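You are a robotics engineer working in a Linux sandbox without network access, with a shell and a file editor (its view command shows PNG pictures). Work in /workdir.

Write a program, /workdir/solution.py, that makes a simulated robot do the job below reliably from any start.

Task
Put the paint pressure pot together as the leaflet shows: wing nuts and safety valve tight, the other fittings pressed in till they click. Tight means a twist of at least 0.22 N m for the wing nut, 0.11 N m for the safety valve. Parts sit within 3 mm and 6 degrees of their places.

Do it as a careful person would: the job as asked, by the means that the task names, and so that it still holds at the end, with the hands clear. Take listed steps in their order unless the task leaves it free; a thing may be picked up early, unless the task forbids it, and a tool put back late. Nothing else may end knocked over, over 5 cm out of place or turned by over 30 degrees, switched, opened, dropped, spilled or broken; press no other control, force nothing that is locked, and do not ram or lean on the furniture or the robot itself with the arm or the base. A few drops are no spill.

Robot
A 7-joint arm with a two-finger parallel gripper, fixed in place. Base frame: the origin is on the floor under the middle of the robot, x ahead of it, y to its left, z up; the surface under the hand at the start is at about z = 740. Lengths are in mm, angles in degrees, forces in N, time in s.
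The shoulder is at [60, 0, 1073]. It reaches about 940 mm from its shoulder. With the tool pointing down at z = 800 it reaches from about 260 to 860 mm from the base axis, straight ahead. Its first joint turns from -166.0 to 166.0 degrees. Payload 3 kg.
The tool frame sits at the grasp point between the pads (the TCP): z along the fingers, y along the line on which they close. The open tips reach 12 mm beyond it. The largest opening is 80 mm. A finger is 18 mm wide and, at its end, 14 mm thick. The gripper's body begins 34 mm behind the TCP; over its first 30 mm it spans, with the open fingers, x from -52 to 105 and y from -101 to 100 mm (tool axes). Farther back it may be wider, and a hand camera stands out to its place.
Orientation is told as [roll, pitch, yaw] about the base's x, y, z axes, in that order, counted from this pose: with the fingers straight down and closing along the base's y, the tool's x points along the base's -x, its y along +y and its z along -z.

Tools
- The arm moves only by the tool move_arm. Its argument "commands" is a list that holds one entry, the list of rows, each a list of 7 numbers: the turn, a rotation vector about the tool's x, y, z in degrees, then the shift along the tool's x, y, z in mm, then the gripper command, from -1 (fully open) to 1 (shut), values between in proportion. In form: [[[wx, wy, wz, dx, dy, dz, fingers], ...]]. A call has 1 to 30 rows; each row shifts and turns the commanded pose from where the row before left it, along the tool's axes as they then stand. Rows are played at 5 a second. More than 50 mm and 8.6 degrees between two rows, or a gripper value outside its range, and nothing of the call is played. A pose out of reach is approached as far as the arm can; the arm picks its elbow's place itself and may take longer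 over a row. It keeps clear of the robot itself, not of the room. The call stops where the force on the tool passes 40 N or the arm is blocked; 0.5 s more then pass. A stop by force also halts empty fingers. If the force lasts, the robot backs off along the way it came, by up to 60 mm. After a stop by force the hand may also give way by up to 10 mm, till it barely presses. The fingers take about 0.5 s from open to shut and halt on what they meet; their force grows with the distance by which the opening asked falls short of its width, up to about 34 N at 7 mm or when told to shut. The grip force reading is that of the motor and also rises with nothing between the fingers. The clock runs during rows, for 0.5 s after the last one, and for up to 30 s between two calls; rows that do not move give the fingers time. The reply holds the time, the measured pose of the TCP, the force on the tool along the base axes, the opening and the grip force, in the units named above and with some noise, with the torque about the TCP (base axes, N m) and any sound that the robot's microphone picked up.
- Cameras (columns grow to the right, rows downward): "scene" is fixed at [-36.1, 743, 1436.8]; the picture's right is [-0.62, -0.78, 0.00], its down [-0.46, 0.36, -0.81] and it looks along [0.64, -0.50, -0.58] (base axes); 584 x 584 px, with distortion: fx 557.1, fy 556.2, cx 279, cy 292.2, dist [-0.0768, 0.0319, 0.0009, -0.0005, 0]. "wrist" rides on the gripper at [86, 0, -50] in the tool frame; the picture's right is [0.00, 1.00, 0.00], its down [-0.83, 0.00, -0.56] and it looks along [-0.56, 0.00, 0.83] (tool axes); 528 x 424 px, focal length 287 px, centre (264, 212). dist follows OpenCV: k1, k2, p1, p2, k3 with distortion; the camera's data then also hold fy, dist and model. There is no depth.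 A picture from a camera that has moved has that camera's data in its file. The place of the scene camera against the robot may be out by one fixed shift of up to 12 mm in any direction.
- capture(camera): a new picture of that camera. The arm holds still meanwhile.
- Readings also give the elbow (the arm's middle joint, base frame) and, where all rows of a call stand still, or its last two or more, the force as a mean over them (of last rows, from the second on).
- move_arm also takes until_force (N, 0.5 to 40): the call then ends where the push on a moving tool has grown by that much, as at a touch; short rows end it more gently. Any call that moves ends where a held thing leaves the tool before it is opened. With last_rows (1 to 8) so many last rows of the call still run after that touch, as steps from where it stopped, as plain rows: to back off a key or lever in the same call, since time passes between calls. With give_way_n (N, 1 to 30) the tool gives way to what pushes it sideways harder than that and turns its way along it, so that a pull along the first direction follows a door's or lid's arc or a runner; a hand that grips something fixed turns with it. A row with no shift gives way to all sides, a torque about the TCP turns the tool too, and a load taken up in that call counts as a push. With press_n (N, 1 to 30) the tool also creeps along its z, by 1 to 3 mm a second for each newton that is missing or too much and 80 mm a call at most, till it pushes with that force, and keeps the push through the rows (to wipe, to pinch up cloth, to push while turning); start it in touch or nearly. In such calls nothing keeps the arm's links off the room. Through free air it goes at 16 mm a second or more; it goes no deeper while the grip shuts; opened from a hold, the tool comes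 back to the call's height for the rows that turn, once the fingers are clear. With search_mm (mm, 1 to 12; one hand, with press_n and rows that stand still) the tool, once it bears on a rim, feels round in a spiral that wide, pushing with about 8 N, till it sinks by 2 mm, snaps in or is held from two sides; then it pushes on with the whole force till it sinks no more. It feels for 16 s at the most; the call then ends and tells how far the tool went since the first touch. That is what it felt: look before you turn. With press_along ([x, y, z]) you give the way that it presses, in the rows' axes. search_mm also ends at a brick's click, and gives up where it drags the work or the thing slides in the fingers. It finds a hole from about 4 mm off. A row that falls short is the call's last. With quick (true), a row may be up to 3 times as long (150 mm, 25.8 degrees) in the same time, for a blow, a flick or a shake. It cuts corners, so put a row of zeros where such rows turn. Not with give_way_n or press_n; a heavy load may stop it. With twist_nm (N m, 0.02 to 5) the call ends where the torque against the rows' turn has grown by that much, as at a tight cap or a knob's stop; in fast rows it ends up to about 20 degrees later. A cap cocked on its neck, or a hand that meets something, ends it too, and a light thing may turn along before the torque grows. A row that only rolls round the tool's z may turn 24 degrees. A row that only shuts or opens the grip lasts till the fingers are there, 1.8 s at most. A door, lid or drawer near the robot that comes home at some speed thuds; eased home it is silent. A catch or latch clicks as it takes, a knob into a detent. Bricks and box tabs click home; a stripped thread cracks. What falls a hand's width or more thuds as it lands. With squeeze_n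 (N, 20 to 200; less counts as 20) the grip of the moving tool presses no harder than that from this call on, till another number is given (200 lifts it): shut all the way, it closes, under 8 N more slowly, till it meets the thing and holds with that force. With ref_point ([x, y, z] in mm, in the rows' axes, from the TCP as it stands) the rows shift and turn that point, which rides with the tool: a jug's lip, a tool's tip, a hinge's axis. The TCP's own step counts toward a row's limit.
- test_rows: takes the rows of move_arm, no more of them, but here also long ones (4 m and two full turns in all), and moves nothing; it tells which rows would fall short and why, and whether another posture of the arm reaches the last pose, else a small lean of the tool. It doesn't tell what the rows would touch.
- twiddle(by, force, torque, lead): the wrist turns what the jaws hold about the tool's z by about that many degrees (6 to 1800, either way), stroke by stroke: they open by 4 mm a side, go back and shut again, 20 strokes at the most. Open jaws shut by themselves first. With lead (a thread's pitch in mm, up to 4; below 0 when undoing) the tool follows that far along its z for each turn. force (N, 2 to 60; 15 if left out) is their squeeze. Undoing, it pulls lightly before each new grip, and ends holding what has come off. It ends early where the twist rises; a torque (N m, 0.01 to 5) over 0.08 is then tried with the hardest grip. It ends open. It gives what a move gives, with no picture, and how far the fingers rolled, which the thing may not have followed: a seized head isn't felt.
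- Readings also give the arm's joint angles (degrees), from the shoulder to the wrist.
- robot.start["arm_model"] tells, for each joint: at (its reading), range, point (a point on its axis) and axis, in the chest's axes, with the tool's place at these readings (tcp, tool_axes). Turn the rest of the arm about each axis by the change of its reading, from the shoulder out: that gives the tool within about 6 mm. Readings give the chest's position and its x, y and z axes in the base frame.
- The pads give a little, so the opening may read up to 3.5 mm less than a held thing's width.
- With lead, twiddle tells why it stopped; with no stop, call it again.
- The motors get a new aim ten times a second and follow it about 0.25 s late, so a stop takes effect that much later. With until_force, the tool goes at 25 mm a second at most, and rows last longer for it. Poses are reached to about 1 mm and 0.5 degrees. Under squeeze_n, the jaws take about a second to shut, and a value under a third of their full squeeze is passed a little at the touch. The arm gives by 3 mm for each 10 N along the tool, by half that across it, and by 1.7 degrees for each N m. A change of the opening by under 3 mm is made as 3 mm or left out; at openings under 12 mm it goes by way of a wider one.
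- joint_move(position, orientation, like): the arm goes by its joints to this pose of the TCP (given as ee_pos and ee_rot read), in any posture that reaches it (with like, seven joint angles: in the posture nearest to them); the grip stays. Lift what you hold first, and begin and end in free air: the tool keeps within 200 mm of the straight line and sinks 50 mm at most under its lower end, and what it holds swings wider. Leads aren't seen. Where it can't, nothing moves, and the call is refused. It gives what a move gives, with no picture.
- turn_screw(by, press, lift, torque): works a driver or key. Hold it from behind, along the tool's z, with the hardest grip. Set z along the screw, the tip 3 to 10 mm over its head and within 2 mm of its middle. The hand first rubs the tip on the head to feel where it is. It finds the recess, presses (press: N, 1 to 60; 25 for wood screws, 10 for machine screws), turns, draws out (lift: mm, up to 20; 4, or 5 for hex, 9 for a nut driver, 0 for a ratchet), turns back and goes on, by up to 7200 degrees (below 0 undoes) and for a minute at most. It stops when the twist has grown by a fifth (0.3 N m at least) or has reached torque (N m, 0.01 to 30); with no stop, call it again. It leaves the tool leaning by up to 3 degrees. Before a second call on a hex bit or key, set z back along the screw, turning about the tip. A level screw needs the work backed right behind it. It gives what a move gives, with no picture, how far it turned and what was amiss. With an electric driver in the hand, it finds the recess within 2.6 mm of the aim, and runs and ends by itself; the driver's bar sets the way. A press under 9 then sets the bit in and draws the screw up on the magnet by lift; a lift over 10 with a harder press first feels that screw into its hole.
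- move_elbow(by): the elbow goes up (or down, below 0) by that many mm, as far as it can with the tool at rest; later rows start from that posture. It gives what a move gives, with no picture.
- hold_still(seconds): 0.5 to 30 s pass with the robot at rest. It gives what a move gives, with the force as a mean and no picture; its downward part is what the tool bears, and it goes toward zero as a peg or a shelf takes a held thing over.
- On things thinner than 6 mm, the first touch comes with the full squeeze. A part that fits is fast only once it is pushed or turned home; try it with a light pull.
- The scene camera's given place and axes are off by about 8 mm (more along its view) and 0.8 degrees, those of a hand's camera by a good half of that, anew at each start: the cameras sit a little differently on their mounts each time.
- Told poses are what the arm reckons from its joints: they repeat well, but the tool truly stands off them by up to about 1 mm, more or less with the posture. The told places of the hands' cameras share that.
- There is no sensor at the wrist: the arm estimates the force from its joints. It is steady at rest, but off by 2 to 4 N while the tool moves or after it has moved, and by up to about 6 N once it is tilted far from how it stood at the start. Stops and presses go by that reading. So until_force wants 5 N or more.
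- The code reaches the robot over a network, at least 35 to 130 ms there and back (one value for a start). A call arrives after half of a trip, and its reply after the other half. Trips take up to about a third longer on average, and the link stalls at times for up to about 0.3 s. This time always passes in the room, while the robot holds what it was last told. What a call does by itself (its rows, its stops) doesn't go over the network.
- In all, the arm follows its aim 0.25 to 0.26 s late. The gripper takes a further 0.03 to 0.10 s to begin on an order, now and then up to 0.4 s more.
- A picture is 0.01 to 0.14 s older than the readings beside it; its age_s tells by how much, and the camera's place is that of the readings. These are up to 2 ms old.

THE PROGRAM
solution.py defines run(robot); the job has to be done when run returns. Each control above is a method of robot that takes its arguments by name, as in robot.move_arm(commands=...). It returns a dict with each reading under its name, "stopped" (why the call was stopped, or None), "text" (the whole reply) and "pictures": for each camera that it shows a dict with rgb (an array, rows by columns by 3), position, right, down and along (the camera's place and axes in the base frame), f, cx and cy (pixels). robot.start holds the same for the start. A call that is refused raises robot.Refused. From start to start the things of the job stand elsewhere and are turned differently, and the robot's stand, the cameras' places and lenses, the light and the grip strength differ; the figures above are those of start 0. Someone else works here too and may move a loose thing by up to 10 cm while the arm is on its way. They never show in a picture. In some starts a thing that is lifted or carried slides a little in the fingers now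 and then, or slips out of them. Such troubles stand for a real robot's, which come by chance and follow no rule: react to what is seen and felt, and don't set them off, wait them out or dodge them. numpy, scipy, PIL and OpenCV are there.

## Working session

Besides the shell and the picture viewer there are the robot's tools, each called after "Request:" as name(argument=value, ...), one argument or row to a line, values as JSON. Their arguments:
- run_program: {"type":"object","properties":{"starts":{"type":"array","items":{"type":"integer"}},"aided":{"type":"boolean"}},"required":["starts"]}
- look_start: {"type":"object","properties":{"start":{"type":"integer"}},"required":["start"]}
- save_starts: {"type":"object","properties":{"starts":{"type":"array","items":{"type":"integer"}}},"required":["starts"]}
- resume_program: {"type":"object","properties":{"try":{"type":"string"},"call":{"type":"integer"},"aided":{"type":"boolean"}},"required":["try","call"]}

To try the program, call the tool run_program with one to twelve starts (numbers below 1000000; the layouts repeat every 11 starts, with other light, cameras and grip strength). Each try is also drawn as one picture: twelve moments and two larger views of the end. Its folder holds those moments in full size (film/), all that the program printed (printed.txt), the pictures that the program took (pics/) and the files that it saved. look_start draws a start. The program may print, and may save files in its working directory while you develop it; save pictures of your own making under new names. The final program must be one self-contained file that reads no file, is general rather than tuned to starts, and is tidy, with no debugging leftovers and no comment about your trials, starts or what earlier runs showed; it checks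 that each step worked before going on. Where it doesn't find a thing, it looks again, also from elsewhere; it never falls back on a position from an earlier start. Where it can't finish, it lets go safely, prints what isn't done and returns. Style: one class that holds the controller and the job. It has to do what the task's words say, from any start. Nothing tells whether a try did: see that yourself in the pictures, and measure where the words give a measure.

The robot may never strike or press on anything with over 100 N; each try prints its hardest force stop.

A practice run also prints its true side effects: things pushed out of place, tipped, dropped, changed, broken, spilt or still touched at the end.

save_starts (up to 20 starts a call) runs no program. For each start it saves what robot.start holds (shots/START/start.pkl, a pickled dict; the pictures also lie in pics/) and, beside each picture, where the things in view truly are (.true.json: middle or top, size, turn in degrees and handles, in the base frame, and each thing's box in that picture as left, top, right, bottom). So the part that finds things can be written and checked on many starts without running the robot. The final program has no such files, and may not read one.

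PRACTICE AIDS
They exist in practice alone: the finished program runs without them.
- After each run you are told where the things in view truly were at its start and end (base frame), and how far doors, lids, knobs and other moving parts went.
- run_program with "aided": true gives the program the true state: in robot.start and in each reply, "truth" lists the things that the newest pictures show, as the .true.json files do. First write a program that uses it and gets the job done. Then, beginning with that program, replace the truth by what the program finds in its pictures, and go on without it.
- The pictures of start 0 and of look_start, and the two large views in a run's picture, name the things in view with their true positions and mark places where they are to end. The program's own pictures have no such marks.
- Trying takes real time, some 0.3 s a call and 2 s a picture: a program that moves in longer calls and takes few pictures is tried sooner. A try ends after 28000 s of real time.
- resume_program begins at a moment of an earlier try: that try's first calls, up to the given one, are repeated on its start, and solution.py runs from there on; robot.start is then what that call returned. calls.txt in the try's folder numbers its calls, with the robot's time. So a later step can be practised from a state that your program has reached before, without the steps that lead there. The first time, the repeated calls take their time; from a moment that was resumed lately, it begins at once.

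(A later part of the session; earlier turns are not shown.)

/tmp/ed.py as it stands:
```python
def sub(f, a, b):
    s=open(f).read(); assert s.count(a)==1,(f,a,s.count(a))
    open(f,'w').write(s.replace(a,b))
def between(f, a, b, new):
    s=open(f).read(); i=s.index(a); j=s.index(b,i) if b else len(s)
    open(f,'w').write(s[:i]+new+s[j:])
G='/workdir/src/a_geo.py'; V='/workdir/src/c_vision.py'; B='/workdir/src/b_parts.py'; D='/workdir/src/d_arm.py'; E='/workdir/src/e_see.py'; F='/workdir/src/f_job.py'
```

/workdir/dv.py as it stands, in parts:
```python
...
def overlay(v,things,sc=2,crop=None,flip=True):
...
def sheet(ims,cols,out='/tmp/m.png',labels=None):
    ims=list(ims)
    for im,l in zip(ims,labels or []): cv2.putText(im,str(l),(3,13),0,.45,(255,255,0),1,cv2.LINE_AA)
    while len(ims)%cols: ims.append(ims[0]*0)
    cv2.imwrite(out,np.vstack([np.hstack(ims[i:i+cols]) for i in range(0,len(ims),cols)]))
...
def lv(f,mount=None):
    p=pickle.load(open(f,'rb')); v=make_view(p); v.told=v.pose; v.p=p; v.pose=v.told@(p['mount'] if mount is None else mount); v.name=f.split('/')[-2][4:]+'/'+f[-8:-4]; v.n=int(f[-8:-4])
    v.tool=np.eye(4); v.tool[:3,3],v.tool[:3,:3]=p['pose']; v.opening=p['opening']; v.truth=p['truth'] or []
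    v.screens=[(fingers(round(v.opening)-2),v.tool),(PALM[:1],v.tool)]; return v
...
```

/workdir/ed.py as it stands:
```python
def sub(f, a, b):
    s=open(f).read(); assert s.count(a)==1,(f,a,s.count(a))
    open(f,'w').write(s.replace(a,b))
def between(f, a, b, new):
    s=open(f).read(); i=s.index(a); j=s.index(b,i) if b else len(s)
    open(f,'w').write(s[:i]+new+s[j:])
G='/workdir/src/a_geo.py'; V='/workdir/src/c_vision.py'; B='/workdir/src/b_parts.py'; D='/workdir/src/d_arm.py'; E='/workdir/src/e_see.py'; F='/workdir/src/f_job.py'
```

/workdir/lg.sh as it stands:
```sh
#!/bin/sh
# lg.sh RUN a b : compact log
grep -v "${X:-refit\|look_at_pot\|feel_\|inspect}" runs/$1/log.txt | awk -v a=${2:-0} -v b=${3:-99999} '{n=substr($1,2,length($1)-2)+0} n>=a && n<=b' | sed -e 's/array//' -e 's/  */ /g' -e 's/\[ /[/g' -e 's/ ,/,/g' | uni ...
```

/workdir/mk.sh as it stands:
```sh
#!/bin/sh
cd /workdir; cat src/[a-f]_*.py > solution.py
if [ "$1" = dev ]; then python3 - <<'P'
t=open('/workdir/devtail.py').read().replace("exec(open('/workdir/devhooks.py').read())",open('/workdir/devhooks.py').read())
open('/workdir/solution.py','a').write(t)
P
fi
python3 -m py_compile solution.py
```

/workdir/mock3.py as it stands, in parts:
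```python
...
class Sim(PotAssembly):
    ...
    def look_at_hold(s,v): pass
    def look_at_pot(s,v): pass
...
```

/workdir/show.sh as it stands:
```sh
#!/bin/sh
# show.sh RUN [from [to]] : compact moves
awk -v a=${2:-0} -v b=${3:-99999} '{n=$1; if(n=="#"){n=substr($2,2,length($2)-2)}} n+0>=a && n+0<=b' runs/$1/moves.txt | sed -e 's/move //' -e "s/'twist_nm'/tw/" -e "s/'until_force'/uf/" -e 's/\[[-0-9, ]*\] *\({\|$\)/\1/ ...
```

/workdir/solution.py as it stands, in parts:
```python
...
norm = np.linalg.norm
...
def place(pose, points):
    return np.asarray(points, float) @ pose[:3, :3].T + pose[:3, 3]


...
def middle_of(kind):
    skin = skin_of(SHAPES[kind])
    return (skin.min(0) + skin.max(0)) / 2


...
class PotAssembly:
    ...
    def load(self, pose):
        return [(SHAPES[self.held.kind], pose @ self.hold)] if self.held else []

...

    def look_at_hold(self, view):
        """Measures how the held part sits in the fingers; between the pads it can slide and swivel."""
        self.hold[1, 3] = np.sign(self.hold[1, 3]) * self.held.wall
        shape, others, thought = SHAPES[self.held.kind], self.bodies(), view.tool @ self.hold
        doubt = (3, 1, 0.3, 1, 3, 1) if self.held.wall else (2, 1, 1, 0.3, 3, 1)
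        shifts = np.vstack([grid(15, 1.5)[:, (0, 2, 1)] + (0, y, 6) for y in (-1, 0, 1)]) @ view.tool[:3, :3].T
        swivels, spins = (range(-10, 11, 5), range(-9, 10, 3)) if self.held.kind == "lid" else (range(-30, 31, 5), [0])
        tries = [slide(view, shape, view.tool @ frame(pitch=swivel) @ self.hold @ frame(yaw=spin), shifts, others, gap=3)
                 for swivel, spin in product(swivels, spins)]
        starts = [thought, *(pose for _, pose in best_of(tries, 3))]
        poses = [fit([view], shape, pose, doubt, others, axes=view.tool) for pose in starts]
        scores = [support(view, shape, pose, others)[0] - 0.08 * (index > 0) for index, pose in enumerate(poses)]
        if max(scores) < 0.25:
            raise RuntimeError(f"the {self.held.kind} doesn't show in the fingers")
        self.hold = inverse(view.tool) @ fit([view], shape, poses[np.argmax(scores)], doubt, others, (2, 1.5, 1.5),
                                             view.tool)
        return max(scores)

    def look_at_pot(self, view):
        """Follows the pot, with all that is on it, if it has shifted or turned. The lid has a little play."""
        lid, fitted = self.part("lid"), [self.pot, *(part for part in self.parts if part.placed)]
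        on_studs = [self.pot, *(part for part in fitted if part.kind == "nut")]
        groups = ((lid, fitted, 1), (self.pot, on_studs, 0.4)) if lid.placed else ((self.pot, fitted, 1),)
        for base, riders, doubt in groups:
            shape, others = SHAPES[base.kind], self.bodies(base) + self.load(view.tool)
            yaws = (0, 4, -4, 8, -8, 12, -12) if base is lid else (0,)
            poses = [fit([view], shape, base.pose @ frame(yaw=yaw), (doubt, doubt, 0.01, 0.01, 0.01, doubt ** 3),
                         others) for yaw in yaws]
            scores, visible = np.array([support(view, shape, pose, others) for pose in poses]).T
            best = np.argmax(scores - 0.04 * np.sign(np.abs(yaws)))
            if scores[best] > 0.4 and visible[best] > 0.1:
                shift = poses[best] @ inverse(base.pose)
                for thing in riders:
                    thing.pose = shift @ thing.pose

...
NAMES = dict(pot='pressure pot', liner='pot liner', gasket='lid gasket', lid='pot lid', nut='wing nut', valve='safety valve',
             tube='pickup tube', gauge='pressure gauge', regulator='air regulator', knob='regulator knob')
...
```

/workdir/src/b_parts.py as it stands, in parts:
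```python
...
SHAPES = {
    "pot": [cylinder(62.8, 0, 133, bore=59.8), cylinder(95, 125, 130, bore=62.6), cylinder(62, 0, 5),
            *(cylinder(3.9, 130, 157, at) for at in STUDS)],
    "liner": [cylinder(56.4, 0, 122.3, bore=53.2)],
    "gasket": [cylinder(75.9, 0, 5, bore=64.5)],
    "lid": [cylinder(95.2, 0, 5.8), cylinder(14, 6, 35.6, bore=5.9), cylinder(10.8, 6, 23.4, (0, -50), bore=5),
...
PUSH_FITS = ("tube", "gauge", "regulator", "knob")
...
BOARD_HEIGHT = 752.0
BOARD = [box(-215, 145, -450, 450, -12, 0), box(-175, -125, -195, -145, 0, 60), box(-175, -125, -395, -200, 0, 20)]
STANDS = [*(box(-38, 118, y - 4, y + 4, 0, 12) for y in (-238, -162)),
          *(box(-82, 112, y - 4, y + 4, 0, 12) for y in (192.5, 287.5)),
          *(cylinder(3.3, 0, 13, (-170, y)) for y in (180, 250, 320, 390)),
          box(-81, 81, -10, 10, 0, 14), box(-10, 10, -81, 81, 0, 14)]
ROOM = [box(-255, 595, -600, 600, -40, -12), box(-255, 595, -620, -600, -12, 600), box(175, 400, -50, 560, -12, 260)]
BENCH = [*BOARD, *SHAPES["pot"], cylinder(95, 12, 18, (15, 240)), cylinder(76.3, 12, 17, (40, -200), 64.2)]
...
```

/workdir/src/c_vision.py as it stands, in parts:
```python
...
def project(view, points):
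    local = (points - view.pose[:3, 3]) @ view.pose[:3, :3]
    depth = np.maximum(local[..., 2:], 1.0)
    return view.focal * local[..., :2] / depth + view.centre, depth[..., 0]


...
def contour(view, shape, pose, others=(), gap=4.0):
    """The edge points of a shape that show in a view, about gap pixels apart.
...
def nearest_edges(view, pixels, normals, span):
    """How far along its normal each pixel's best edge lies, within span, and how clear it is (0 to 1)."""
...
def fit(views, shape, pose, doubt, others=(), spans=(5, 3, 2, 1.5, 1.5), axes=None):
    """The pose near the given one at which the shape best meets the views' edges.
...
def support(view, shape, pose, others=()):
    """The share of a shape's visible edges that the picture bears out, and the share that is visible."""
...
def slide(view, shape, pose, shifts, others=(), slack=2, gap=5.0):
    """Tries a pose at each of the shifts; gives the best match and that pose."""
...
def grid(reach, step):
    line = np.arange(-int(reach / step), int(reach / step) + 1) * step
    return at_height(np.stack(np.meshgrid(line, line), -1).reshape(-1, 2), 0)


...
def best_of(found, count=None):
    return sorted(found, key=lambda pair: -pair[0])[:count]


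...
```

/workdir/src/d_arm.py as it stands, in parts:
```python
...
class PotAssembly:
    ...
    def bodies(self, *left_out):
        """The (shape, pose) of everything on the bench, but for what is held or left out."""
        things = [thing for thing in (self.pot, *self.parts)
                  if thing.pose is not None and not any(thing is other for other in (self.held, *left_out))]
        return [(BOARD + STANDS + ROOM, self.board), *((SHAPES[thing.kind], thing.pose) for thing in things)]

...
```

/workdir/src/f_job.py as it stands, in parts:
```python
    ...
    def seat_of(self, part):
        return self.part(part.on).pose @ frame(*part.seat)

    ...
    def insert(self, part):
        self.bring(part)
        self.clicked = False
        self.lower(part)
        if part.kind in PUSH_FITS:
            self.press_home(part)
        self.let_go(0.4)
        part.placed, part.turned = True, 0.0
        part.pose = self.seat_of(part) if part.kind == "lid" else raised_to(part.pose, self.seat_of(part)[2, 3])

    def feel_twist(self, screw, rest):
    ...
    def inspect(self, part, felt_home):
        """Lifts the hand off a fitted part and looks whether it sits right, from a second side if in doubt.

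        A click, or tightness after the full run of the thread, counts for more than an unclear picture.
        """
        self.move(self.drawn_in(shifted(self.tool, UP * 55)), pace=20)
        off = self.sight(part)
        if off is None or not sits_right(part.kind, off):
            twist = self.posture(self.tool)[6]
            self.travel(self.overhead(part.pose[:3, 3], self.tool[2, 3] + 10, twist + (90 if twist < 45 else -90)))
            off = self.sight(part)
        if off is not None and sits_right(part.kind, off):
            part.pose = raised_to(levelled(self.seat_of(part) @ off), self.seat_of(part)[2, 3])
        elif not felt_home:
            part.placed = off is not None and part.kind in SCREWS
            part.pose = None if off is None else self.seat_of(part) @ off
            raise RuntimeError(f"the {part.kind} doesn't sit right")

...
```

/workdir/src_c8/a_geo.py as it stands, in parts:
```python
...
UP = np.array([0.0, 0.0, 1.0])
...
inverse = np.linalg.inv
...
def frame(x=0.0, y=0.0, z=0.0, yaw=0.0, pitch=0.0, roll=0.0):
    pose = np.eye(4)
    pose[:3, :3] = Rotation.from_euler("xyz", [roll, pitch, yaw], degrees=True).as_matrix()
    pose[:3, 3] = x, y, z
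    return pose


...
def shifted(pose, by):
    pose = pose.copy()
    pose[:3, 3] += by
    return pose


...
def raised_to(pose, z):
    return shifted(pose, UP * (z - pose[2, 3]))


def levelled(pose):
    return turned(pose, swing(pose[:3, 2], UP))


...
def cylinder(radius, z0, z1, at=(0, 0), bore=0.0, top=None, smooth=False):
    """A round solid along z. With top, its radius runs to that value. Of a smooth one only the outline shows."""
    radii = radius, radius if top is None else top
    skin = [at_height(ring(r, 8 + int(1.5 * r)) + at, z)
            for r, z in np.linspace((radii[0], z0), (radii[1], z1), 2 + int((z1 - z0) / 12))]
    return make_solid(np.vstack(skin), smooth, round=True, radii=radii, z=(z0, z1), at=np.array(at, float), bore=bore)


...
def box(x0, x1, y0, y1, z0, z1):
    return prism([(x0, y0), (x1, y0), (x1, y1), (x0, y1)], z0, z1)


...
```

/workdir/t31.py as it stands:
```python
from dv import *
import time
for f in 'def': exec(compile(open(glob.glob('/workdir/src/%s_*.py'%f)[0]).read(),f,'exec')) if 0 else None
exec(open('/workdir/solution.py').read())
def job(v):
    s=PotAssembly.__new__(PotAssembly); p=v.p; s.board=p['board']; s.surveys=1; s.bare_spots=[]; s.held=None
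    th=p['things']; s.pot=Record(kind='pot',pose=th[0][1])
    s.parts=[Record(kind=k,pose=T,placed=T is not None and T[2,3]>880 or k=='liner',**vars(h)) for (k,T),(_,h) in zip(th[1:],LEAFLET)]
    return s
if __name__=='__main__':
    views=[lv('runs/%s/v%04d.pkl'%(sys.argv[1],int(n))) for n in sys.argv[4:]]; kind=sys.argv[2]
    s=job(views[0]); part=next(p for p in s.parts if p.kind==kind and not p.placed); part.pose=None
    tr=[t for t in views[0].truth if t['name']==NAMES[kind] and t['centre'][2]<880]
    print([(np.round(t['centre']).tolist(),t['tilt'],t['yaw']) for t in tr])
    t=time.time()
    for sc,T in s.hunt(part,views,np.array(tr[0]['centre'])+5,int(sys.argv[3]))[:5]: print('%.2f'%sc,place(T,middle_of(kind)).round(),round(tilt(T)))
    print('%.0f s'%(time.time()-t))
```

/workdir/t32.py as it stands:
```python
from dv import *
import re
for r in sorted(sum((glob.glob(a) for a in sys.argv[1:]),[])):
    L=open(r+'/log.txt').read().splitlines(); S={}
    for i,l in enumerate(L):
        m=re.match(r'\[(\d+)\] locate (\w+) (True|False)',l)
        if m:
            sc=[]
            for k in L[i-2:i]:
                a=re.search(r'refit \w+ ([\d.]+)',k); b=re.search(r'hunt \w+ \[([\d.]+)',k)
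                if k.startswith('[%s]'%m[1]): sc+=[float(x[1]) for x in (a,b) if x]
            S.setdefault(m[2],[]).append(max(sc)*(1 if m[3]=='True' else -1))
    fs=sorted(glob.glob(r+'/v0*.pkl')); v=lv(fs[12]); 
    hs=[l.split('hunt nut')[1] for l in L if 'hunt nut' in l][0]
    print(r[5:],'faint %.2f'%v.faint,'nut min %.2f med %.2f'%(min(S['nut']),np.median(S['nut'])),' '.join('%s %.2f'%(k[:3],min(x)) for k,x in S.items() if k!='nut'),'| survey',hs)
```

```bash
cd /workdir; cat > t36.py <<'E'
import glob,re,sys
kind=sys.argv[1]
for r in sorted(sum((glob.glob(a) for a in sys.argv[2:]),[])):
    k=None; s=''
    for l in open(r+'/log.txt'):
        m=re.match(r'\[(\d+)\] pick (\w+) op \S+ hold \[(.*?)\]',l)
        if m: k=m[2]; s='%s %s: %s'%(r[14:],m[1],'/'.join(m[3].split()[::2]))
        m=re.match(r'\[\d+\] look_at_hold (\S+) \[(.*?)\] \[(.*?)\]',l)
        if m: s+=' | %s %s'%(m[1][1:],'/'.join(m[2].split()[::2]))
        if '] feel_for_seat' in l or 'TROUBLE in feel' in l: s+=' S'
        if ('] lower' in l or 'TROUBLE in feel' in l) and k==kind: print(s)
E
python3 t36.py nut 'runs/042*'; ./show.sh 042_start84 540 547 | grep -v 'refit\|capture' | cut -c1-30,110-260
```

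```text
100 132: 0.2/16.4 | .59 0.4/16.4 | .60 -0./16.7
100 208: -0.2/16.4 | .56 -0.4/16.4 | .59 -1.1/16.8
100 286: 0.5/16.1 | .58 -0.4/16.9 | .54 -0.8/17.1
100 370: 0.2/15.4 | .60 0.4/15.7 | .59 -0.2/16.1
102 139: 0.6/15.6 | .61 0.4/16. | .59 0.3/16.1 | .64 1.1/15.7 | .60 2.7/15. S
102 226: -0.4/16.6 | .60 -0.1/16.3 | .63 -0.3/16.4
102 299: -0.3/16.2 | .59 -1./16.5 | .57 -1.4/16.7
102 402: -0.5/16.2 | .59 -0.8/15.8 | .62 -0.7/15.7 | .60 -0.4/15.7 | .63 0.6/15.3 S
105 144: -0.4/15.4 | .60 -0.1/15.2 | .67 0.6/14.8 | .65 1.1/14.5 | .67 1.3/14.6 S
105 241: -0.1/16.3 | .63 0.3/15.5 | .66 0.5/16.6
105 348: 0.3/16. | .67 0.3/15.8 | .59 0.2/15.9
105 448: 0.2/16. | .63 0.7/16.4 | .66 0.3/16.6 | .68 0.6/16.4
84 197: 0.3/15.2 | .54 -0.4/14.9 | .55 -1.1/15.4
84 289: 0.2/15.6 | .57 -0.8/16.2 | .57 -1.9/16.9
84 381: 0.5/16.7 | .58 0.1/17.1 | .46 -0.9/17.7
84 517: 0.8/16.5 | .48 -1.1/17.5 | .31 -2.3/18.5 | .32 -2.3/18.5 | .31 -7.5/19.3 S
92 172: 0.1/15.6 | .54 0.1/15.8 | .58 2./14.7 | .58 2.5/14.4 | .58 4.9/13.2 | .58 5.7/12.7 | .60 5.6/12.7 S
92 172: 0.1/15.6 | .54 0.1/15.8 | .58 2./14.7 | .58 2.5/14.4 | .58 4.9/13.2 | .58 5.7/12.7 | .60 5.6/12.7 S | .57 2.1/14.8 | .48 1.3/15.3
92 391: -0.4/15.3 | .55 1.4/14.7 | .55 1.4/16.8 | .54 2.2/16.6 | .58 2.3/16.5 S
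92 614: 0.1/16. | .58 0.7/15.5 | .51 -0.2/16.2
92 688: 0.4/15.5 | .56 1.1/15.6 | .28 -0.3/16.7
99 146: -0.4/15.8 | .52 -1.4/17. | .60 -1.6/17.2
99 226: 0.4/16. | .57 -1.5/17.3 | .58 -2./17.5
99 311: -0.5/15.5 | .56 -0.2/15.6 | .53 -0.9/16.
99 384: 0.4/14.8 | .52 -1.4/16.3 | .56 -1.9/16.6
540 3 {'press_along': [-0.0174h_mm': 3} t 1022.1 [715.3, 152.4, 917.7] [0.2, 1.4, 59.9] F [2.2, -1.0, -0.1
# [543] look_at_hold 0.31 [-7.
# [543] look_at_pot [656.4  94
# [543] TROUBLE in feel_for_se
544 9 {uf: 15} t 1026.4 [715.515.9 29.2 
545 18  t 1029.2 [573.2, 306.222.2 {'row 12: the held thing left the tool; the commanded pose is now the m
# [545] TROUBLE in put_down th
546 1  t 1030.4 [573.1, 306.3, 
547 9 {uf: 15} t 1032.8 [573.2 12.0 0.0 
```

```bash
cd /workdir; ./mk.sh; cat > t37.py <<'E'
from t31 import *
import re,inspect,textwrap,collections
src=open('/workdir/solution.py').read(); i=src.index('    def look_at_hold'); j=src.index('    def look_at_pot'); base=textwrap.dedent(src[i:j])
variants={'old':base}
for x,z in eval(os.environ.get('V','[(0.3,2),(0.15,2),(0.05,2)]')) if (os:=__import__('os')) else 0:
    variants['%s/%s'%(x,z)]=base.replace('(2, 1, 1, 0.3, 3, 1)','(%s, 1, %s, 0.3, 3, 1)'%(x,z))
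fn={}
for k,t in variants.items(): d={}; exec(t,globals(),d); fn[k]=d['look_at_hold']
R=collections.defaultdict(list)
for r in sorted(sum((glob.glob(a) for a in sys.argv[1:]),[])):
    seqs=[]
    for l in open(r+'/log.txt'):
        m=re.match(r'\[(\d+)\] (pick|look_at_hold|lower|TROUBLE) (\w+)?',l)
        if m and m[2]=='pick': seqs.append([m[3],[],1])
        elif m and m[2]=='look_at_hold' and seqs[-1][2]: seqs[-1][1].append(int(m[1]))
        elif m and seqs: seqs[-1][2]=0
    for kind,calls,_ in seqs:
        if not calls or kind in ('liner','gasket'): continue
        vs=[lv(r+'/v%04d.pkl'%c) for c in calls[:3]]
        def err(v,hold):
            c=place(v.tool@hold,middle_of(kind)); t=min((t for t in v.truth if t['name']==NAMES[kind]),key=lambda t:norm(t['centre']-c),default=None)
            return None if t is None else (c-t['centre'])@v.tool[:3,:3]
        e=err(vs[-1],vs[0].p['hold'])
        if e is None: continue
        R[kind,'pick'].append(e)
        for k,f in fn.items():
            hold=vs[0].p['hold'].copy()
            for v in vs:
                s=job(v); s.held=next(p for p in s.parts if p.kind==kind and not p.placed); s.held.pose=None; s.hold=hold
                try: f(s,v)
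                except RuntimeError: pass
                hold=s.hold
            R[kind,k].append(err(vs[-1],hold))
pickle.dump(dict(R),open('/tmp/R%s.pkl'%sys.argv[1][5:8],'wb'))
E
(python3 t37.py 'runs/038*' & python3 t37.py 'runs/042*'; wait); cat > t38.py <<'E'
import pickle,numpy as np,collections
np.set_printoptions(precision=1,suppress=True)
R=collections.defaultdict(list)
for n in ('038','042'):
    for k,v in pickle.load(open('/tmp/R%s.pkl'%n,'rb')).items(): R[k]+=v
last=None
for (kind,k),v in R.items():
    v=np.array(v); print(('\n'+kind+' %d:'%len(v)) if kind!=last else '','%s x %.1f±%.1f max%.1f z%.1f;'%(k,v[:,0].mean(),v[:,0].std(),abs(v[:,0]).max(),abs(v[:,2]).max()),end=''); last=kind
E
python3 t38.py
```

```text
lid 13: pick x -0.1±0.6 max1.4 z0.8; old x -0.1±0.6 max1.3 z0.6; 0.3/2 x -0.1±0.6 max1.3 z0.6; 0.15/2 x -0.1±0.6 max1.3 z0.9; 0.05/2 x -0.1±0.6 max1.3 z0.9;
nut 49: pick x 0.7±0.6 max2.0 z6.8; old x -0.1±1.9 max11.1 z11.1; 0.3/2 x 0.6±0.6 max2.0 z1.3; 0.15/2 x 0.7±0.6 max1.8 z1.5; 0.05/2 x 0.7±0.6 max1.9 z1.5;
valve 9: pick x 0.1±0.5 max0.8 z1.7; old x 0.7±0.5 max1.3 z2.4; 0.3/2 x 0.6±0.4 max1.3 z2.3; 0.15/2 x 0.4±0.5 max1.0 z2.0; 0.05/2 x 0.1±0.5 max0.9 z1.8;
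tube 9: pick x 0.0±0.7 max1.7 z0.6; old x -0.0±0.5 max1.1 z0.5; 0.3/2 x 0.1±0.6 max1.0 z0.5; 0.15/2 x 0.2±0.7 max1.4 z0.5; 0.05/2 x 0.2±0.7 max1.3 z0.5;
gauge 9: pick x -0.1±0.3 max0.9 z1.4; old x -0.8±0.3 max1.2 z0.9; 0.3/2 x -0.8±0.3 max1.2 z0.9; 0.15/2 x -0.7±0.3 max1.1 z0.8; 0.05/2 x -0.3±0.5 max1.5 z0.6;
regulator 9: pick x -0.9±0.4 max1.6 z1.1; old x -1.0±0.5 max1.7 z1.0; 0.3/2 x -1.0±0.4 max1.7 z1.0; 0.15/2 x -1.0±0.4 max1.6 z0.9; 0.05/2 x -0.9±0.4 max1.5 z0.8;
knob 9: pick x 0.3±0.5 max0.9 z1.2; old x -0.0±0.6 max1.0 z1.1; 0.3/2 x -0.0±0.6 max0.9 z1.0; 0.15/2 x 0.1±0.5 max0.8 z1.1; 0.05/2 x 0.4±0.5 max1.0 z1.4;
```

```bash
cd /workdir; cat > /tmp/e5.py <<'E'
exec(open('/tmp/ed.py').read())
between(E,'    def look_at_hold(','    def look_at_pot(','''    def look_at_hold(self, view):
        """Measures how the held part sits in the fingers; between the pads it can slide and swivel.

        One view tells little of how far away the part is, so a shift in any way but down needs clear signs.
        """
        part, others = self.held, self.bodies()
        self.hold[1, 3] = np.sign(self.hold[1, 3]) * part.wall
        shape, thought = SHAPES[part.kind], view.tool @ self.hold
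        firm, loose = ((3, 1, 0.3, 1, 3, 1),) * 2 if part.wall else ((0.25, 1, 2, 0.3, 3, 1), (2, 1, 1, 0.3, 3, 1))
        down = np.outer(np.arange(-9, 21), -UP)
        anyway = np.vstack([grid(15, 1.5)[:, (0, 2, 1)] + (0, y, 6) for y in (-1, 0, 1)]) @ view.tool[:3, :3].T
        swivels, spins = (range(-10, 11, 5), range(-9, 10, 3)) if part.kind == "lid" else (range(-30, 31, 5), [0])
        turns = [view.tool @ frame(pitch=swivel) @ self.hold @ frame(yaw=spin)
                 for swivel, spin in product(swivels, spins)]
        starts = [(thought, firm, 0), (slide(view, shape, thought, down, others, gap=3)[1], firm, 0.03)]
        starts += [(pose, loose, 0.08)
                   for _, pose in best_of((slide(view, shape, turn, anyway, others, gap=3) for turn in turns), 3)]
        poses = [(fit([view], shape, pose, doubt, others, axes=view.tool), cost) for pose, doubt, cost in starts]
        score, pose = best_of((support(view, shape, pose, others)[0] - cost, pose) for pose, cost in poses)[0]
        if score < 0.2:
            raise RuntimeError(f"the {part.kind} doesn't show in the fingers")
        self.hold = inverse(view.tool) @ fit([view], shape, pose, firm, others, (2, 1.5, 1.5), view.tool)
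        return score

''')
E
python3 /tmp/e5.py; ./mk.sh
python3 - <<'E'
s=open('/workdir/t37.py').read()
a=s.index("for x,z in eval"); b=s.index("fn={}")
s=s[:a]+"variants={'new':base,'slid':base}\n"+s[b:]
s=s.replace("hold=vs[0].p['hold'].copy()","hold=vs[0].p['hold'].copy()\n            if k=='slid': hold=shifted(hold,vs[0].tool[2,:3]*7)")
open('/workdir/t37.py','w').write(s)
E
(python3 t37.py 'runs/038*' & python3 t37.py 'runs/042*'; wait); python3 t38.py
```

```text
lid 13: pick x -0.1±0.6 max1.4 z0.8; new x -0.1±0.6 max1.3 z0.6; slid x -0.1±0.6 max1.3 z0.6;
nut 49: pick x 0.7±0.6 max2.0 z6.8; new x 0.6±0.6 max2.0 z1.4; slid x 0.6±0.6 max2.0 z1.4;
valve 9: pick x 0.1±0.5 max0.8 z1.7; new x 0.6±0.4 max1.2 z2.2; slid x 0.6±0.4 max1.2 z2.2;
tube 9: pick x 0.0±0.7 max1.7 z0.6; new x 0.1±0.6 max1.0 z0.5; slid x 0.1±0.6 max1.0 z0.5;
gauge 9: pick x -0.1±0.3 max0.9 z1.4; new x -0.8±0.3 max1.2 z0.9; slid x -0.8±0.3 max1.2 z0.9;
regulator 9: pick x -0.9±0.4 max1.6 z1.1; new x -1.0±0.4 max1.7 z0.9; slid x -1.0±0.4 max1.7 z1.0;
knob 9: pick x 0.3±0.5 max0.9 z1.2; new x -0.0±0.6 max0.8 z1.0; slid x -0.0±0.6 max0.8 z1.0;
```

```bash
cd /workdir; X='refit\|look_at_pot\|feel_\|inspect\|plan_grip' W=150 ./lg.sh 042_start84 545 1100 | grep -v survey | cut -c1-120 | head -60; ls runs/042_start84/v0[5-7]*.pkl | sed 's/.*v0//;s/.pkl//' | tr '\n' ' '
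```

```text
[545] TROUBLE in put_down the nut slipped out of the fingers
[559] hunt nut [0.19, 0.17, 0.15, 0.11, 0.11, 0.1]
[576] hunt gauge [0.73, 0.56, 0.54, 0.54, 0.51, 0.51]
[576] hunt knob [0.77, 0.77, 0.75, 0.75, 0.44, 0.41]
[576] hunt nut [0.24, 0.1, 0.1, 0.09, 0.07, 0.06]
[576] look_for nut [590.9 -94.9 758.2] t86.8 y-91.4 ERR [-17.1 -131.6 -145.2] (true t0 y15.0)
[581] hunt nut [0.33, 0.29, 0.26, 0.25, 0.22, 0.16]
[581] locate nut True [585. -87.4 763.2] t92.8 y-47.1 ERR [-20. -132.1 -141.3] (true t0 y15.0)
[589] TROUBLE in pick the fingers missed the nut
[606] hunt gauge [0.64, 0.48, 0.47, 0.47, 0.46, 0.44]
[606] hunt knob [0.82, 0.72, 0.63, 0.48, 0.37, 0.33]
[606] hunt nut [0.34, 0.32, 0.27, 0.26, 0.26, 0.25]
[621] hunt tube [0.2, 0.14, 0.11, 0.09, 0.07, 0.06]
[621] hunt gauge [0.83, 0.58, 0.58, 0.57, 0.47, 0.44]
[621] hunt knob [0.83, 0.73, 0.73, 0.71, 0.66, 0.65]
[621] hunt nut [0.2, 0.17, 0.17, 0.17, 0.15, 0.11]
[621] look_for nut [502.4 -304.8 782.4] t91.0 y178.0 ERR [-94.2 -330.7 -121.8] (true t0 y15.0)
[625] hunt nut [0.35, 0.31, 0.28, 0.26, 0.23, 0.19]
[625] locate nut True [482.7 -286.3 784.4] t98.8 y90.9 ERR [-103.4 -323.4 -121.3] (true t0 y15.0)
[629] hunt nut [0.2, 0.17, 0.17, 0.16, 0.15, 0.15]
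[629] locate nut False None 
[641] hunt nut [0.2, 0.19, 0.18, 0.18, 0.17, 0.17]
[657] hunt gauge [0.66, 0.51, 0.49, 0.49, 0.46, 0.45]
[657] hunt knob [0.81, 0.79, 0.47, 0.41, 0.38, 0.3]
[657] hunt nut [0.29, 0.28, 0.27, 0.26, 0.26, 0.26]
[657] look_for nut [500.7 -306.7 752.8] t3.5 y7.0 ERR [-96.1 -343.1 -140.2] (true t0 y15.0)
[661] hunt nut [0.14]
[661] locate nut False None 
[673] hunt nut [0.22, 0.18, 0.17, 0.17, 0.15, 0.15]
[690] hunt gauge [0.75, 0.53, 0.52, 0.51, 0.51, 0.51]
[690] hunt knob [0.81, 0.8, 0.8, 0.79, 0.53, 0.48]
[690] hunt nut [0.34, 0.28, 0.17, 0.17, 0.16, 0.12]
[690] look_for nut [590.8 -95.4 760.9] t87.9 y-90.9 ERR [-17.3 -132.3 -142.7] (true t0 y15.0)
[695] hunt nut [0.32, 0.3, 0.24, 0.2, 0.18, 0.18]
[695] locate nut False None 
[708] hunt nut [0.25, 0.24, 0.24, 0.22, 0.19, 0.18]
[724] hunt gauge [0.66, 0.47, 0.47, 0.47, 0.46, 0.43]
[724] hunt knob [0.83, 0.81, 0.49, 0.41, 0.41, 0.35]
[724] hunt nut [0.3, 0.28, 0.28, 0.26, 0.25, 0.24]
[724] look_for nut [739.7 154.9 904.3] t83.6 y-5.6 ERR [24.1 108. 1.5] (true t0 y23.0)
[728] hunt nut [0.18, 0.16, 0.15, 0.15, 0.15, 0.15]
[728] locate nut False None 
[740] hunt nut [0.4, 0.3, 0.29, 0.28, 0.27, 0.26]
[740] look_for nut [572.6 150. 898.5] t106.5 y-33.3 ERR [-29.4 -13.8 -8.7] (true t0 y-162.0)
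[744] hunt nut [0.18, 0.17, 0.15, 0.15, 0.15, 0.14]
[744] locate nut False None 
[756] hunt nut [0.35, 0.26, 0.26, 0.18, 0.18, 0.17]
[771] hunt tube [0.2, 0.1, 0.07, 0.06, 0.04, 0.03]
[771] hunt gauge [0.83, 0.61, 0.59, 0.57, 0.48, 0.44]
[771] hunt knob [0.85, 0.7, 0.7, 0.65, 0.65, 0.62]
[771] hunt nut [0.3, 0.22, 0.21, 0.17, 0.15, 0.14]
[771] look_for nut [593.1 280.4 773.2] t163.8 y77.1 ERR [1.1 0. -0.5] (true t0 y84.0)
[776] hunt nut [0.23]
[776] locate nut False None 
[788] hunt nut [0.32, 0.29, 0.19, 0.17, 0.16, 0.14]
[805] hunt gauge [0.66, 0.52, 0.51, 0.48, 0.47, 0.47]
[805] hunt knob [0.81, 0.63, 0.48, 0.39, 0.32, 0.3]
[805] hunt nut [0.32, 0.3, 0.28, 0.26, 0.26, 0.24]
[805] look_for nut [725.8 148.4 905.1] t99.3 y175.8 ERR [13.4 123.2 -0.7] (true t0 y23.0)
[809] hunt nut [0.25, 0.23, 0.23, 0.23, 0.2, 0.19]
508 520 524 532 543 551 555 559 564 568 572 576 581 594 598 602 606 609 613 617 621 625 629 633 637 641 645 649 653 657 661 665 669 673 678 682 686 690 695 700 704 708 712 716 720 724 728 732 736 740 744 748 752 756 759 763 767 771 776 780 784 788 793 797 
```

```bash
cd /workdir; cat > t39.py <<'E'
from dv import *
r=sys.argv[1]; c=np.array(eval(sys.argv[2]),float); ims=[]
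for n in sys.argv[3:]:
    v=lv('runs/%s/v%04d.pkl'%(r,int(n))); ims.append(overlay(v,[],3,(c,130),flip=False))
    print(n,'%.2f'%v.faint,[(np.round(t['centre']).tolist(),t['tilt'],t['yaw']) for t in v.truth if t['name']=='wing nut' and t['centre'][2]<880])
sheet(ims,len(ims),labels=sys.argv[3:])
E
python3 t39.py 042_start84 593,280,763 551 555 559 776 780
```

```text
551 0.31 [([595.0, 281.0, 763.0], 0, 84.0)]
555 0.31 [([595.0, 281.0, 763.0], 0, 84.0)]
559 0.31 [([595.0, 281.0, 763.0], 0, 84.0)]
776 0.27 [([595.0, 281.0, 763.0], 0, 84.0)]
780 0.32 [([595.0, 281.0, 763.0], 0, 84.0)]
```

View /tmp/m.png

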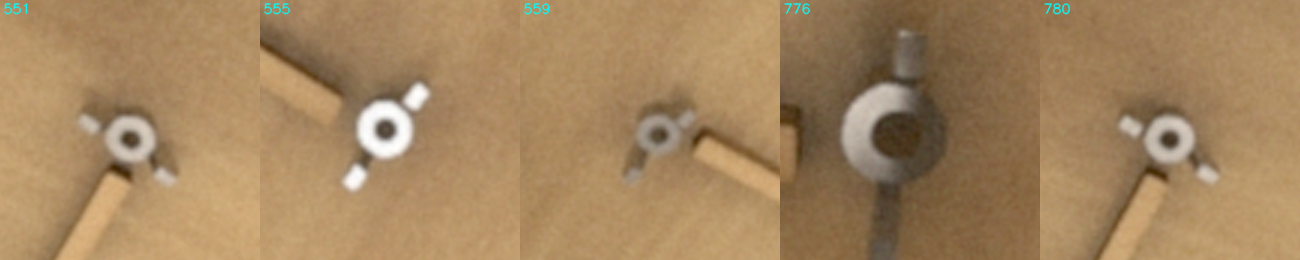

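```bash
cd /workdir; cat > t40.py <<'E'
from dv import *
ims=[]
for a in sys.argv[1:]:
    r,n=a.split(':'); f=sorted(glob.glob(f'runs/{r}/v*.pkl'),key=lambda f:abs(int(f[-8:-4])-int(n)))[0]; v=lv(f)
    ims.append(overlay(v,[(BOARD+STANDS,v.p['board'])],1.5,flip=False))
sheet(ims,2)
E
python3 t40.py 042_start84:555 038_start81:470
```

```text
(no output)
```

View /tmp/m.png

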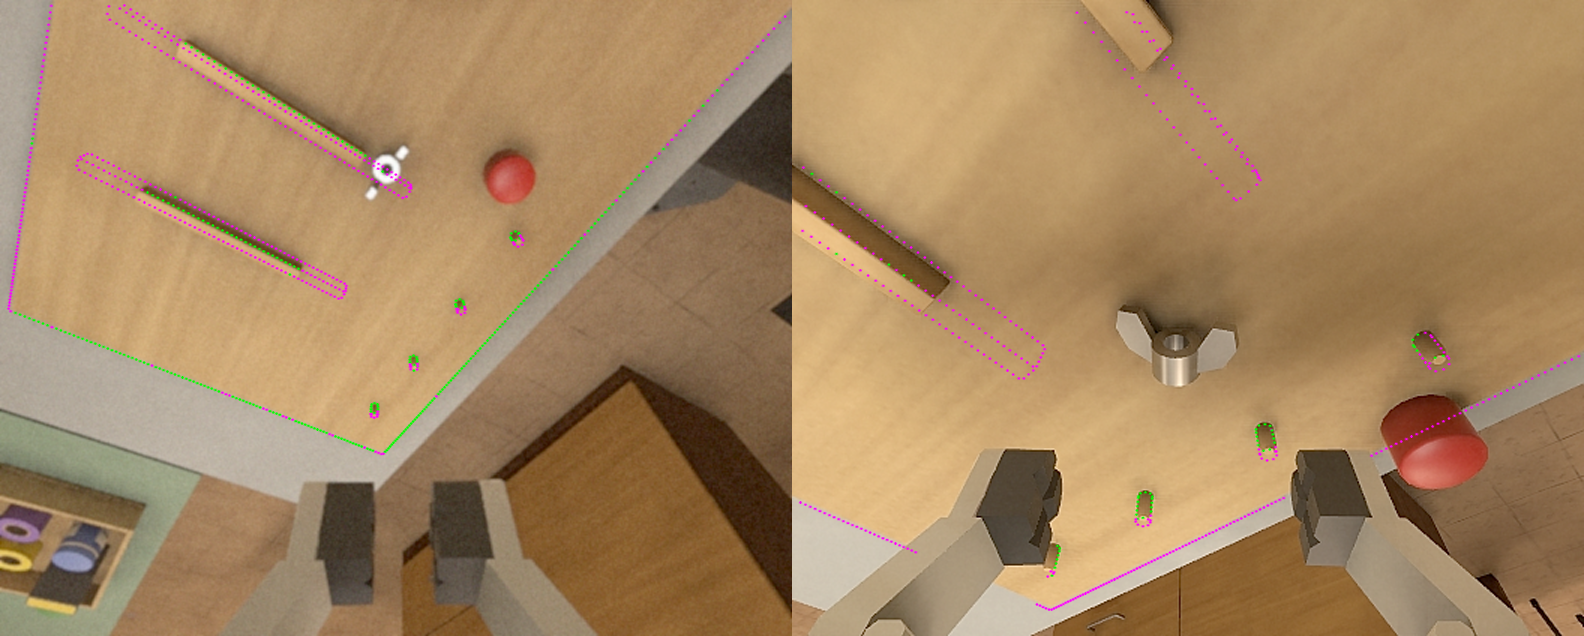

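```bash
cd /workdir; cat > t41.py <<'E'
from dv import *
V=[]
for r in ('038_start86','038_start93','038_start81','042_start99','042_start102','038_start96'):
    for f in sorted(glob.glob(f'runs/{r}/v*.pkl'))[8:]:
        v=lv(f); v.board=v.p['board']; v.others=[(SHAPES[k],T) for k,T in v.p['things'] if T is not None and not (k==v.p['held'])]
        if v.p['held'] in ('lid','gasket','liner'): continue
        V.append(v)
def tune(name,make,p,steps):
    p=np.array(p,float); sh=make(*p)
    vs=[v for v in V if contour(v,sh,v.board,v.others)[2]>0.55]; vs=vs[::1+len(vs)//24]
    def sc(p):
        sh=make(*p); t=0
        for v in vs:
            P,N,_=contour(v,sh,v.board,v.others,gap=2)
            if len(P)>5: m,c=nearest_edges(v,project(v,P)[0],N,2.5); t+=(c*np.exp(-.5*(m/1.5)**2)-0.25).sum()
        return t
    best=sc(p); s0=best
    for k in (4,2,1,.5):
        for _ in range(6):
            ch=0
            for i,st in enumerate(steps):
                for d in (1,-1):
                    q=p.copy(); q[i]+=d*st*k; s=sc(q) if st else -1e9
                    if s>best: best,p,ch=s,q,1
            if not ch: break
    print(name,len(vs),p,'%.0f -> %.0f'%(s0,best),flush=True)
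rail=lambda x0,x1,y,w,h:[box(x0,x1,y-w,y+w,0,h)]
J={0:[('rail192',rail,(-45,75,191,4,12),(1,1,.5,.3,.3)),('rail288',rail,(-45,75,289,4,12),(1,1,.5,.3,.3)),
 ('peg',lambda x,y,r,h:[cylinder(r,0,h,(x,y+70*i)) for i in range(4)],(-170,180,3,11),(.3,.3,.1,.5))],
 1:[('rail-162',rail,(-10,90,-162,4,12),(1,1,.5,.3,.3)),('rail-238',rail,(-10,90,-238,4,12),(1,1,.5,.3,.3)),
 ('block',lambda r0,r1,w,h:[box(-r1,-r0,-w,w,0,h),box(-w,w,-r1,-r0,0,h),box(-w,w,r0,r1,0,h)],(65,81,10,14),(.5,.5,.3,.5)),
 ('tubeblock',lambda *a:[box(*a[:4],0,a[4])],(-175,-125,-195,-145,60),(.3,)*5),('strip',lambda *a:[box(*a[:4],0,a[4])],(-175,-125,-395,-200,20),(.3,)*5)]}
for j in J[int(sys.argv[1])]: tune(*j)
E
(timeout 570 python3 t41.py 0 & timeout 570 python3 t41.py 1; wait)
```

```text
rail-162 24 [ -40.    119.   -165.      4.75   11.1 ] 80 -> 2693
rail-238 22 [ -39.5   119.5  -234.75    4.75   11.55] 333 -> 2397
block 22 [65.  80.  14.8 13. ] 384 -> 1232
tubeblock 22 [-174.85 -125.   -194.85 -145.15   59.7 ] 2218 -> 2263
strip 22 [-175.   -125.   -394.85 -202.4    19.85] 2548 -> 2813
```

```bash
cd /workdir; sed -i "s/for r in ('038_start86','038_start93','038_start81','042_start99','042_start102','038_start96'):/for r in ('038_start86','038_start93','042_start99'):/" t41.py; timeout 570 python3 t41.py 0 2>&1 | tail -5
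```

```text
rail192 20 [-44.5   76.5  190.25   4.75  11.1 ] 795 -> 1502
rail288 22 [-45.   74.  290.    4.6  11.7] 1361 -> 1555
peg 19 [-170.15  179.85    3.4    13.  ] 693 -> 860
```

```bash
cd /workdir; cat > /tmp/e6.py <<'E'
exec(open('/tmp/ed.py').read())
between(B,'STANDS = [','ROOM = [','''STANDS = [*(box(-40, 120, y - 5, y + 5, 0, 12) for y in (-235, -165)),
          *(box(-45, 75, y - 5, y + 5, 0, 12) for y in (190, 290)),
          *(cylinder(3.3, 0, 13, (-170, y)) for y in (180, 250, 320, 390)),
          box(-80, 80, -15, 15, 0, 13), box(-15, 15, -80, 80, 0, 13)]
''')
sub(B,"-395, -200, 0, 20","-395, -202, 0, 20")
sub(F,'''        part.pose = self.seat_of(part) if part.kind == "lid" else raised_to(part.pose, self.seat_of(part)[2, 3])
''','''        seat = self.seat_of(part)
        part.pose = seat if part.kind in ("lid", *PUSH_FITS) else raised_to(part.pose, seat[2, 3])
''')
sub(F,'''            part.pose = raised_to(levelled(self.seat_of(part) @ off), self.seat_of(part)[2, 3])
''','''            if part.kind not in PUSH_FITS:
                part.pose = raised_to(levelled(self.seat_of(part) @ off), self.seat_of(part)[2, 3])
''')
E
python3 /tmp/e6.py; ./mk.sh; python3 t32.py 'runs/042*' | cut -c1-125; grep -B1 'locate nut True' runs/042_start84/log.txt | grep hunt | awk '{printf "%s ",$4}'; python3 t31.py 042_start84 nut 170 551 555 559; python3 t39.py 042_start84 585,-87,763 581 564 568 >/dev/null
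```

```text
042_start100 faint 0.14 nut min 0.50 med 0.65 lin 0.80 gas 0.88 lid 0.83 val 0.68 tub 0.73 gau 0.85 reg 0.72 kno 0.90 | surve
042_start102 faint 0.16 nut min 0.56 med 0.65 lin 0.91 gas 0.89 lid 0.81 val 0.70 tub 0.74 gau 0.87 reg 0.75 kno -0.05 | surv
042_start105 faint 0.28 nut min 0.60 med 0.70 lin 0.79 gas 0.89 lid 0.82 val 0.69 tub 0.73 gau 0.95 reg 0.74 kno 0.84 | surve
042_start84 faint 0.28 nut min -0.32 med 0.36 lin 0.72 gas 0.77 lid 0.78 | survey  [0.55, 0.55, 0.53, 0.5, 0.49, 0.47]
042_start92 faint 0.19 nut min 0.55 med 0.65 lin 0.80 gas 0.84 lid 0.85 val 0.66 tub 0.74 gau 0.92 reg 0.71 kno 0.85 | survey
042_start99 faint 0.18 nut min 0.60 med 0.62 lin 0.76 gas 0.86 lid 0.83 val 0.63 tub 0.73 gau 0.87 reg 0.71 kno 0.77 | survey
[0.54, [0.63, [0.54, [0.53, [0.55, [0.68, [0.59, [0.52, [0.6, [0.6, [0.61, [0.53, [0.33, [0.35, [0.44, [0.36, [0.43, [0.39, [([595.0, 281.0, 763.0], 0, 84.0)]
0.50 [595. 281. 763.] 1
0.49 [595. 281. 763.] 1
0.23 [593. 283. 759.] 123
0.11 [427. 437. 749.] 125
0.05 [688. 176. 905.] 2
14 s
```

View /tmp/m.png

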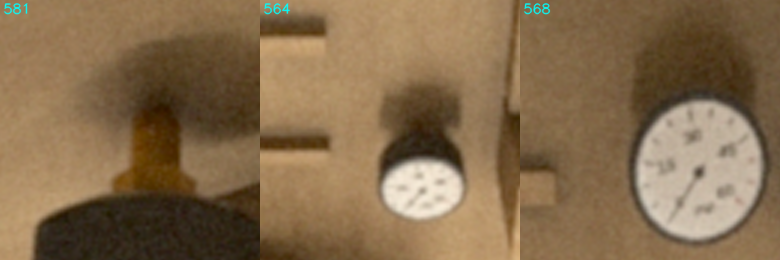

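```bash
cd /workdir && ls && wc -l src/* && cat mk.sh use.sh
```

```text
__pycache__
cal0.pkl
devhooks.py
devhooks0.py
devhooks_drop.py
devhooks_fall.py
devhooks_pinch.py
devtail.py
dv.py
ed.py
kin.py
lg.sh
lg2.sh
lib0.py
m1.py
m2.py
m3.py
m4.py
meas.py
mk.sh
mock.py
mock2.py
mock3.py
mock3_c6.py
mock4.py
mock_c6.py
mont.py
ortho.py
pics
resume.txt
runs
shapefit.py
shots
show.sh
solution.py
src
src_c4
src_c5
src_c6
src_c7
src_c8
start0
sum.sh
t1.py
t10.py
t11.py
t12.py
t13.py
t14.py
t15.py
t16.py
t17.py
t18.py
t19.py
t2.py
t20.py
t21.py
t22.py
t23.py
t24.py
t25.py
t26.py
t27.py
t28.py
t29.py
t3.py
t30.py
t31.py
t32.py
t33.py
t34.py
t35.py
t36.py
t37.py
t38.py
t39.py
t4.py
t40.py
t41.py
t5.py
t6.py
t7.py
t8.py
t9.py
truth.py
use.sh
x1.py
  221 src/a_geo.py
  152 src/b_parts.py
  319 src/c_vision.py
  182 src/d_arm.py
  188 src/e_see.py
  449 src/f_job.py
 1511 total
#!/bin/sh
cd /workdir; cat src/[a-f]_*.py > solution.py
if [ "$1" = dev ]; then python3 - <<'P'
t=open('/workdir/devtail.py').read().replace("exec(open('/workdir/devhooks.py').read())",open('/workdir/devhooks.py').read())
open('/workdir/solution.py','a').write(t)
P
fi
python3 -m py_compile solution.py
#!/bin/sh
# use.sh HOOKFILE : build dev solution with that hook file
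python3 - "$1" <<'Q'
import sys
t=open('/workdir/'+sys.argv[1]).read().replace("exec(open('/workdir/devhooks0.py').read())",open('/workdir/devhooks0.py').read())
open('/workdir/devhooks.py','w').write(t)
Q
/workdir/mk.sh dev
```

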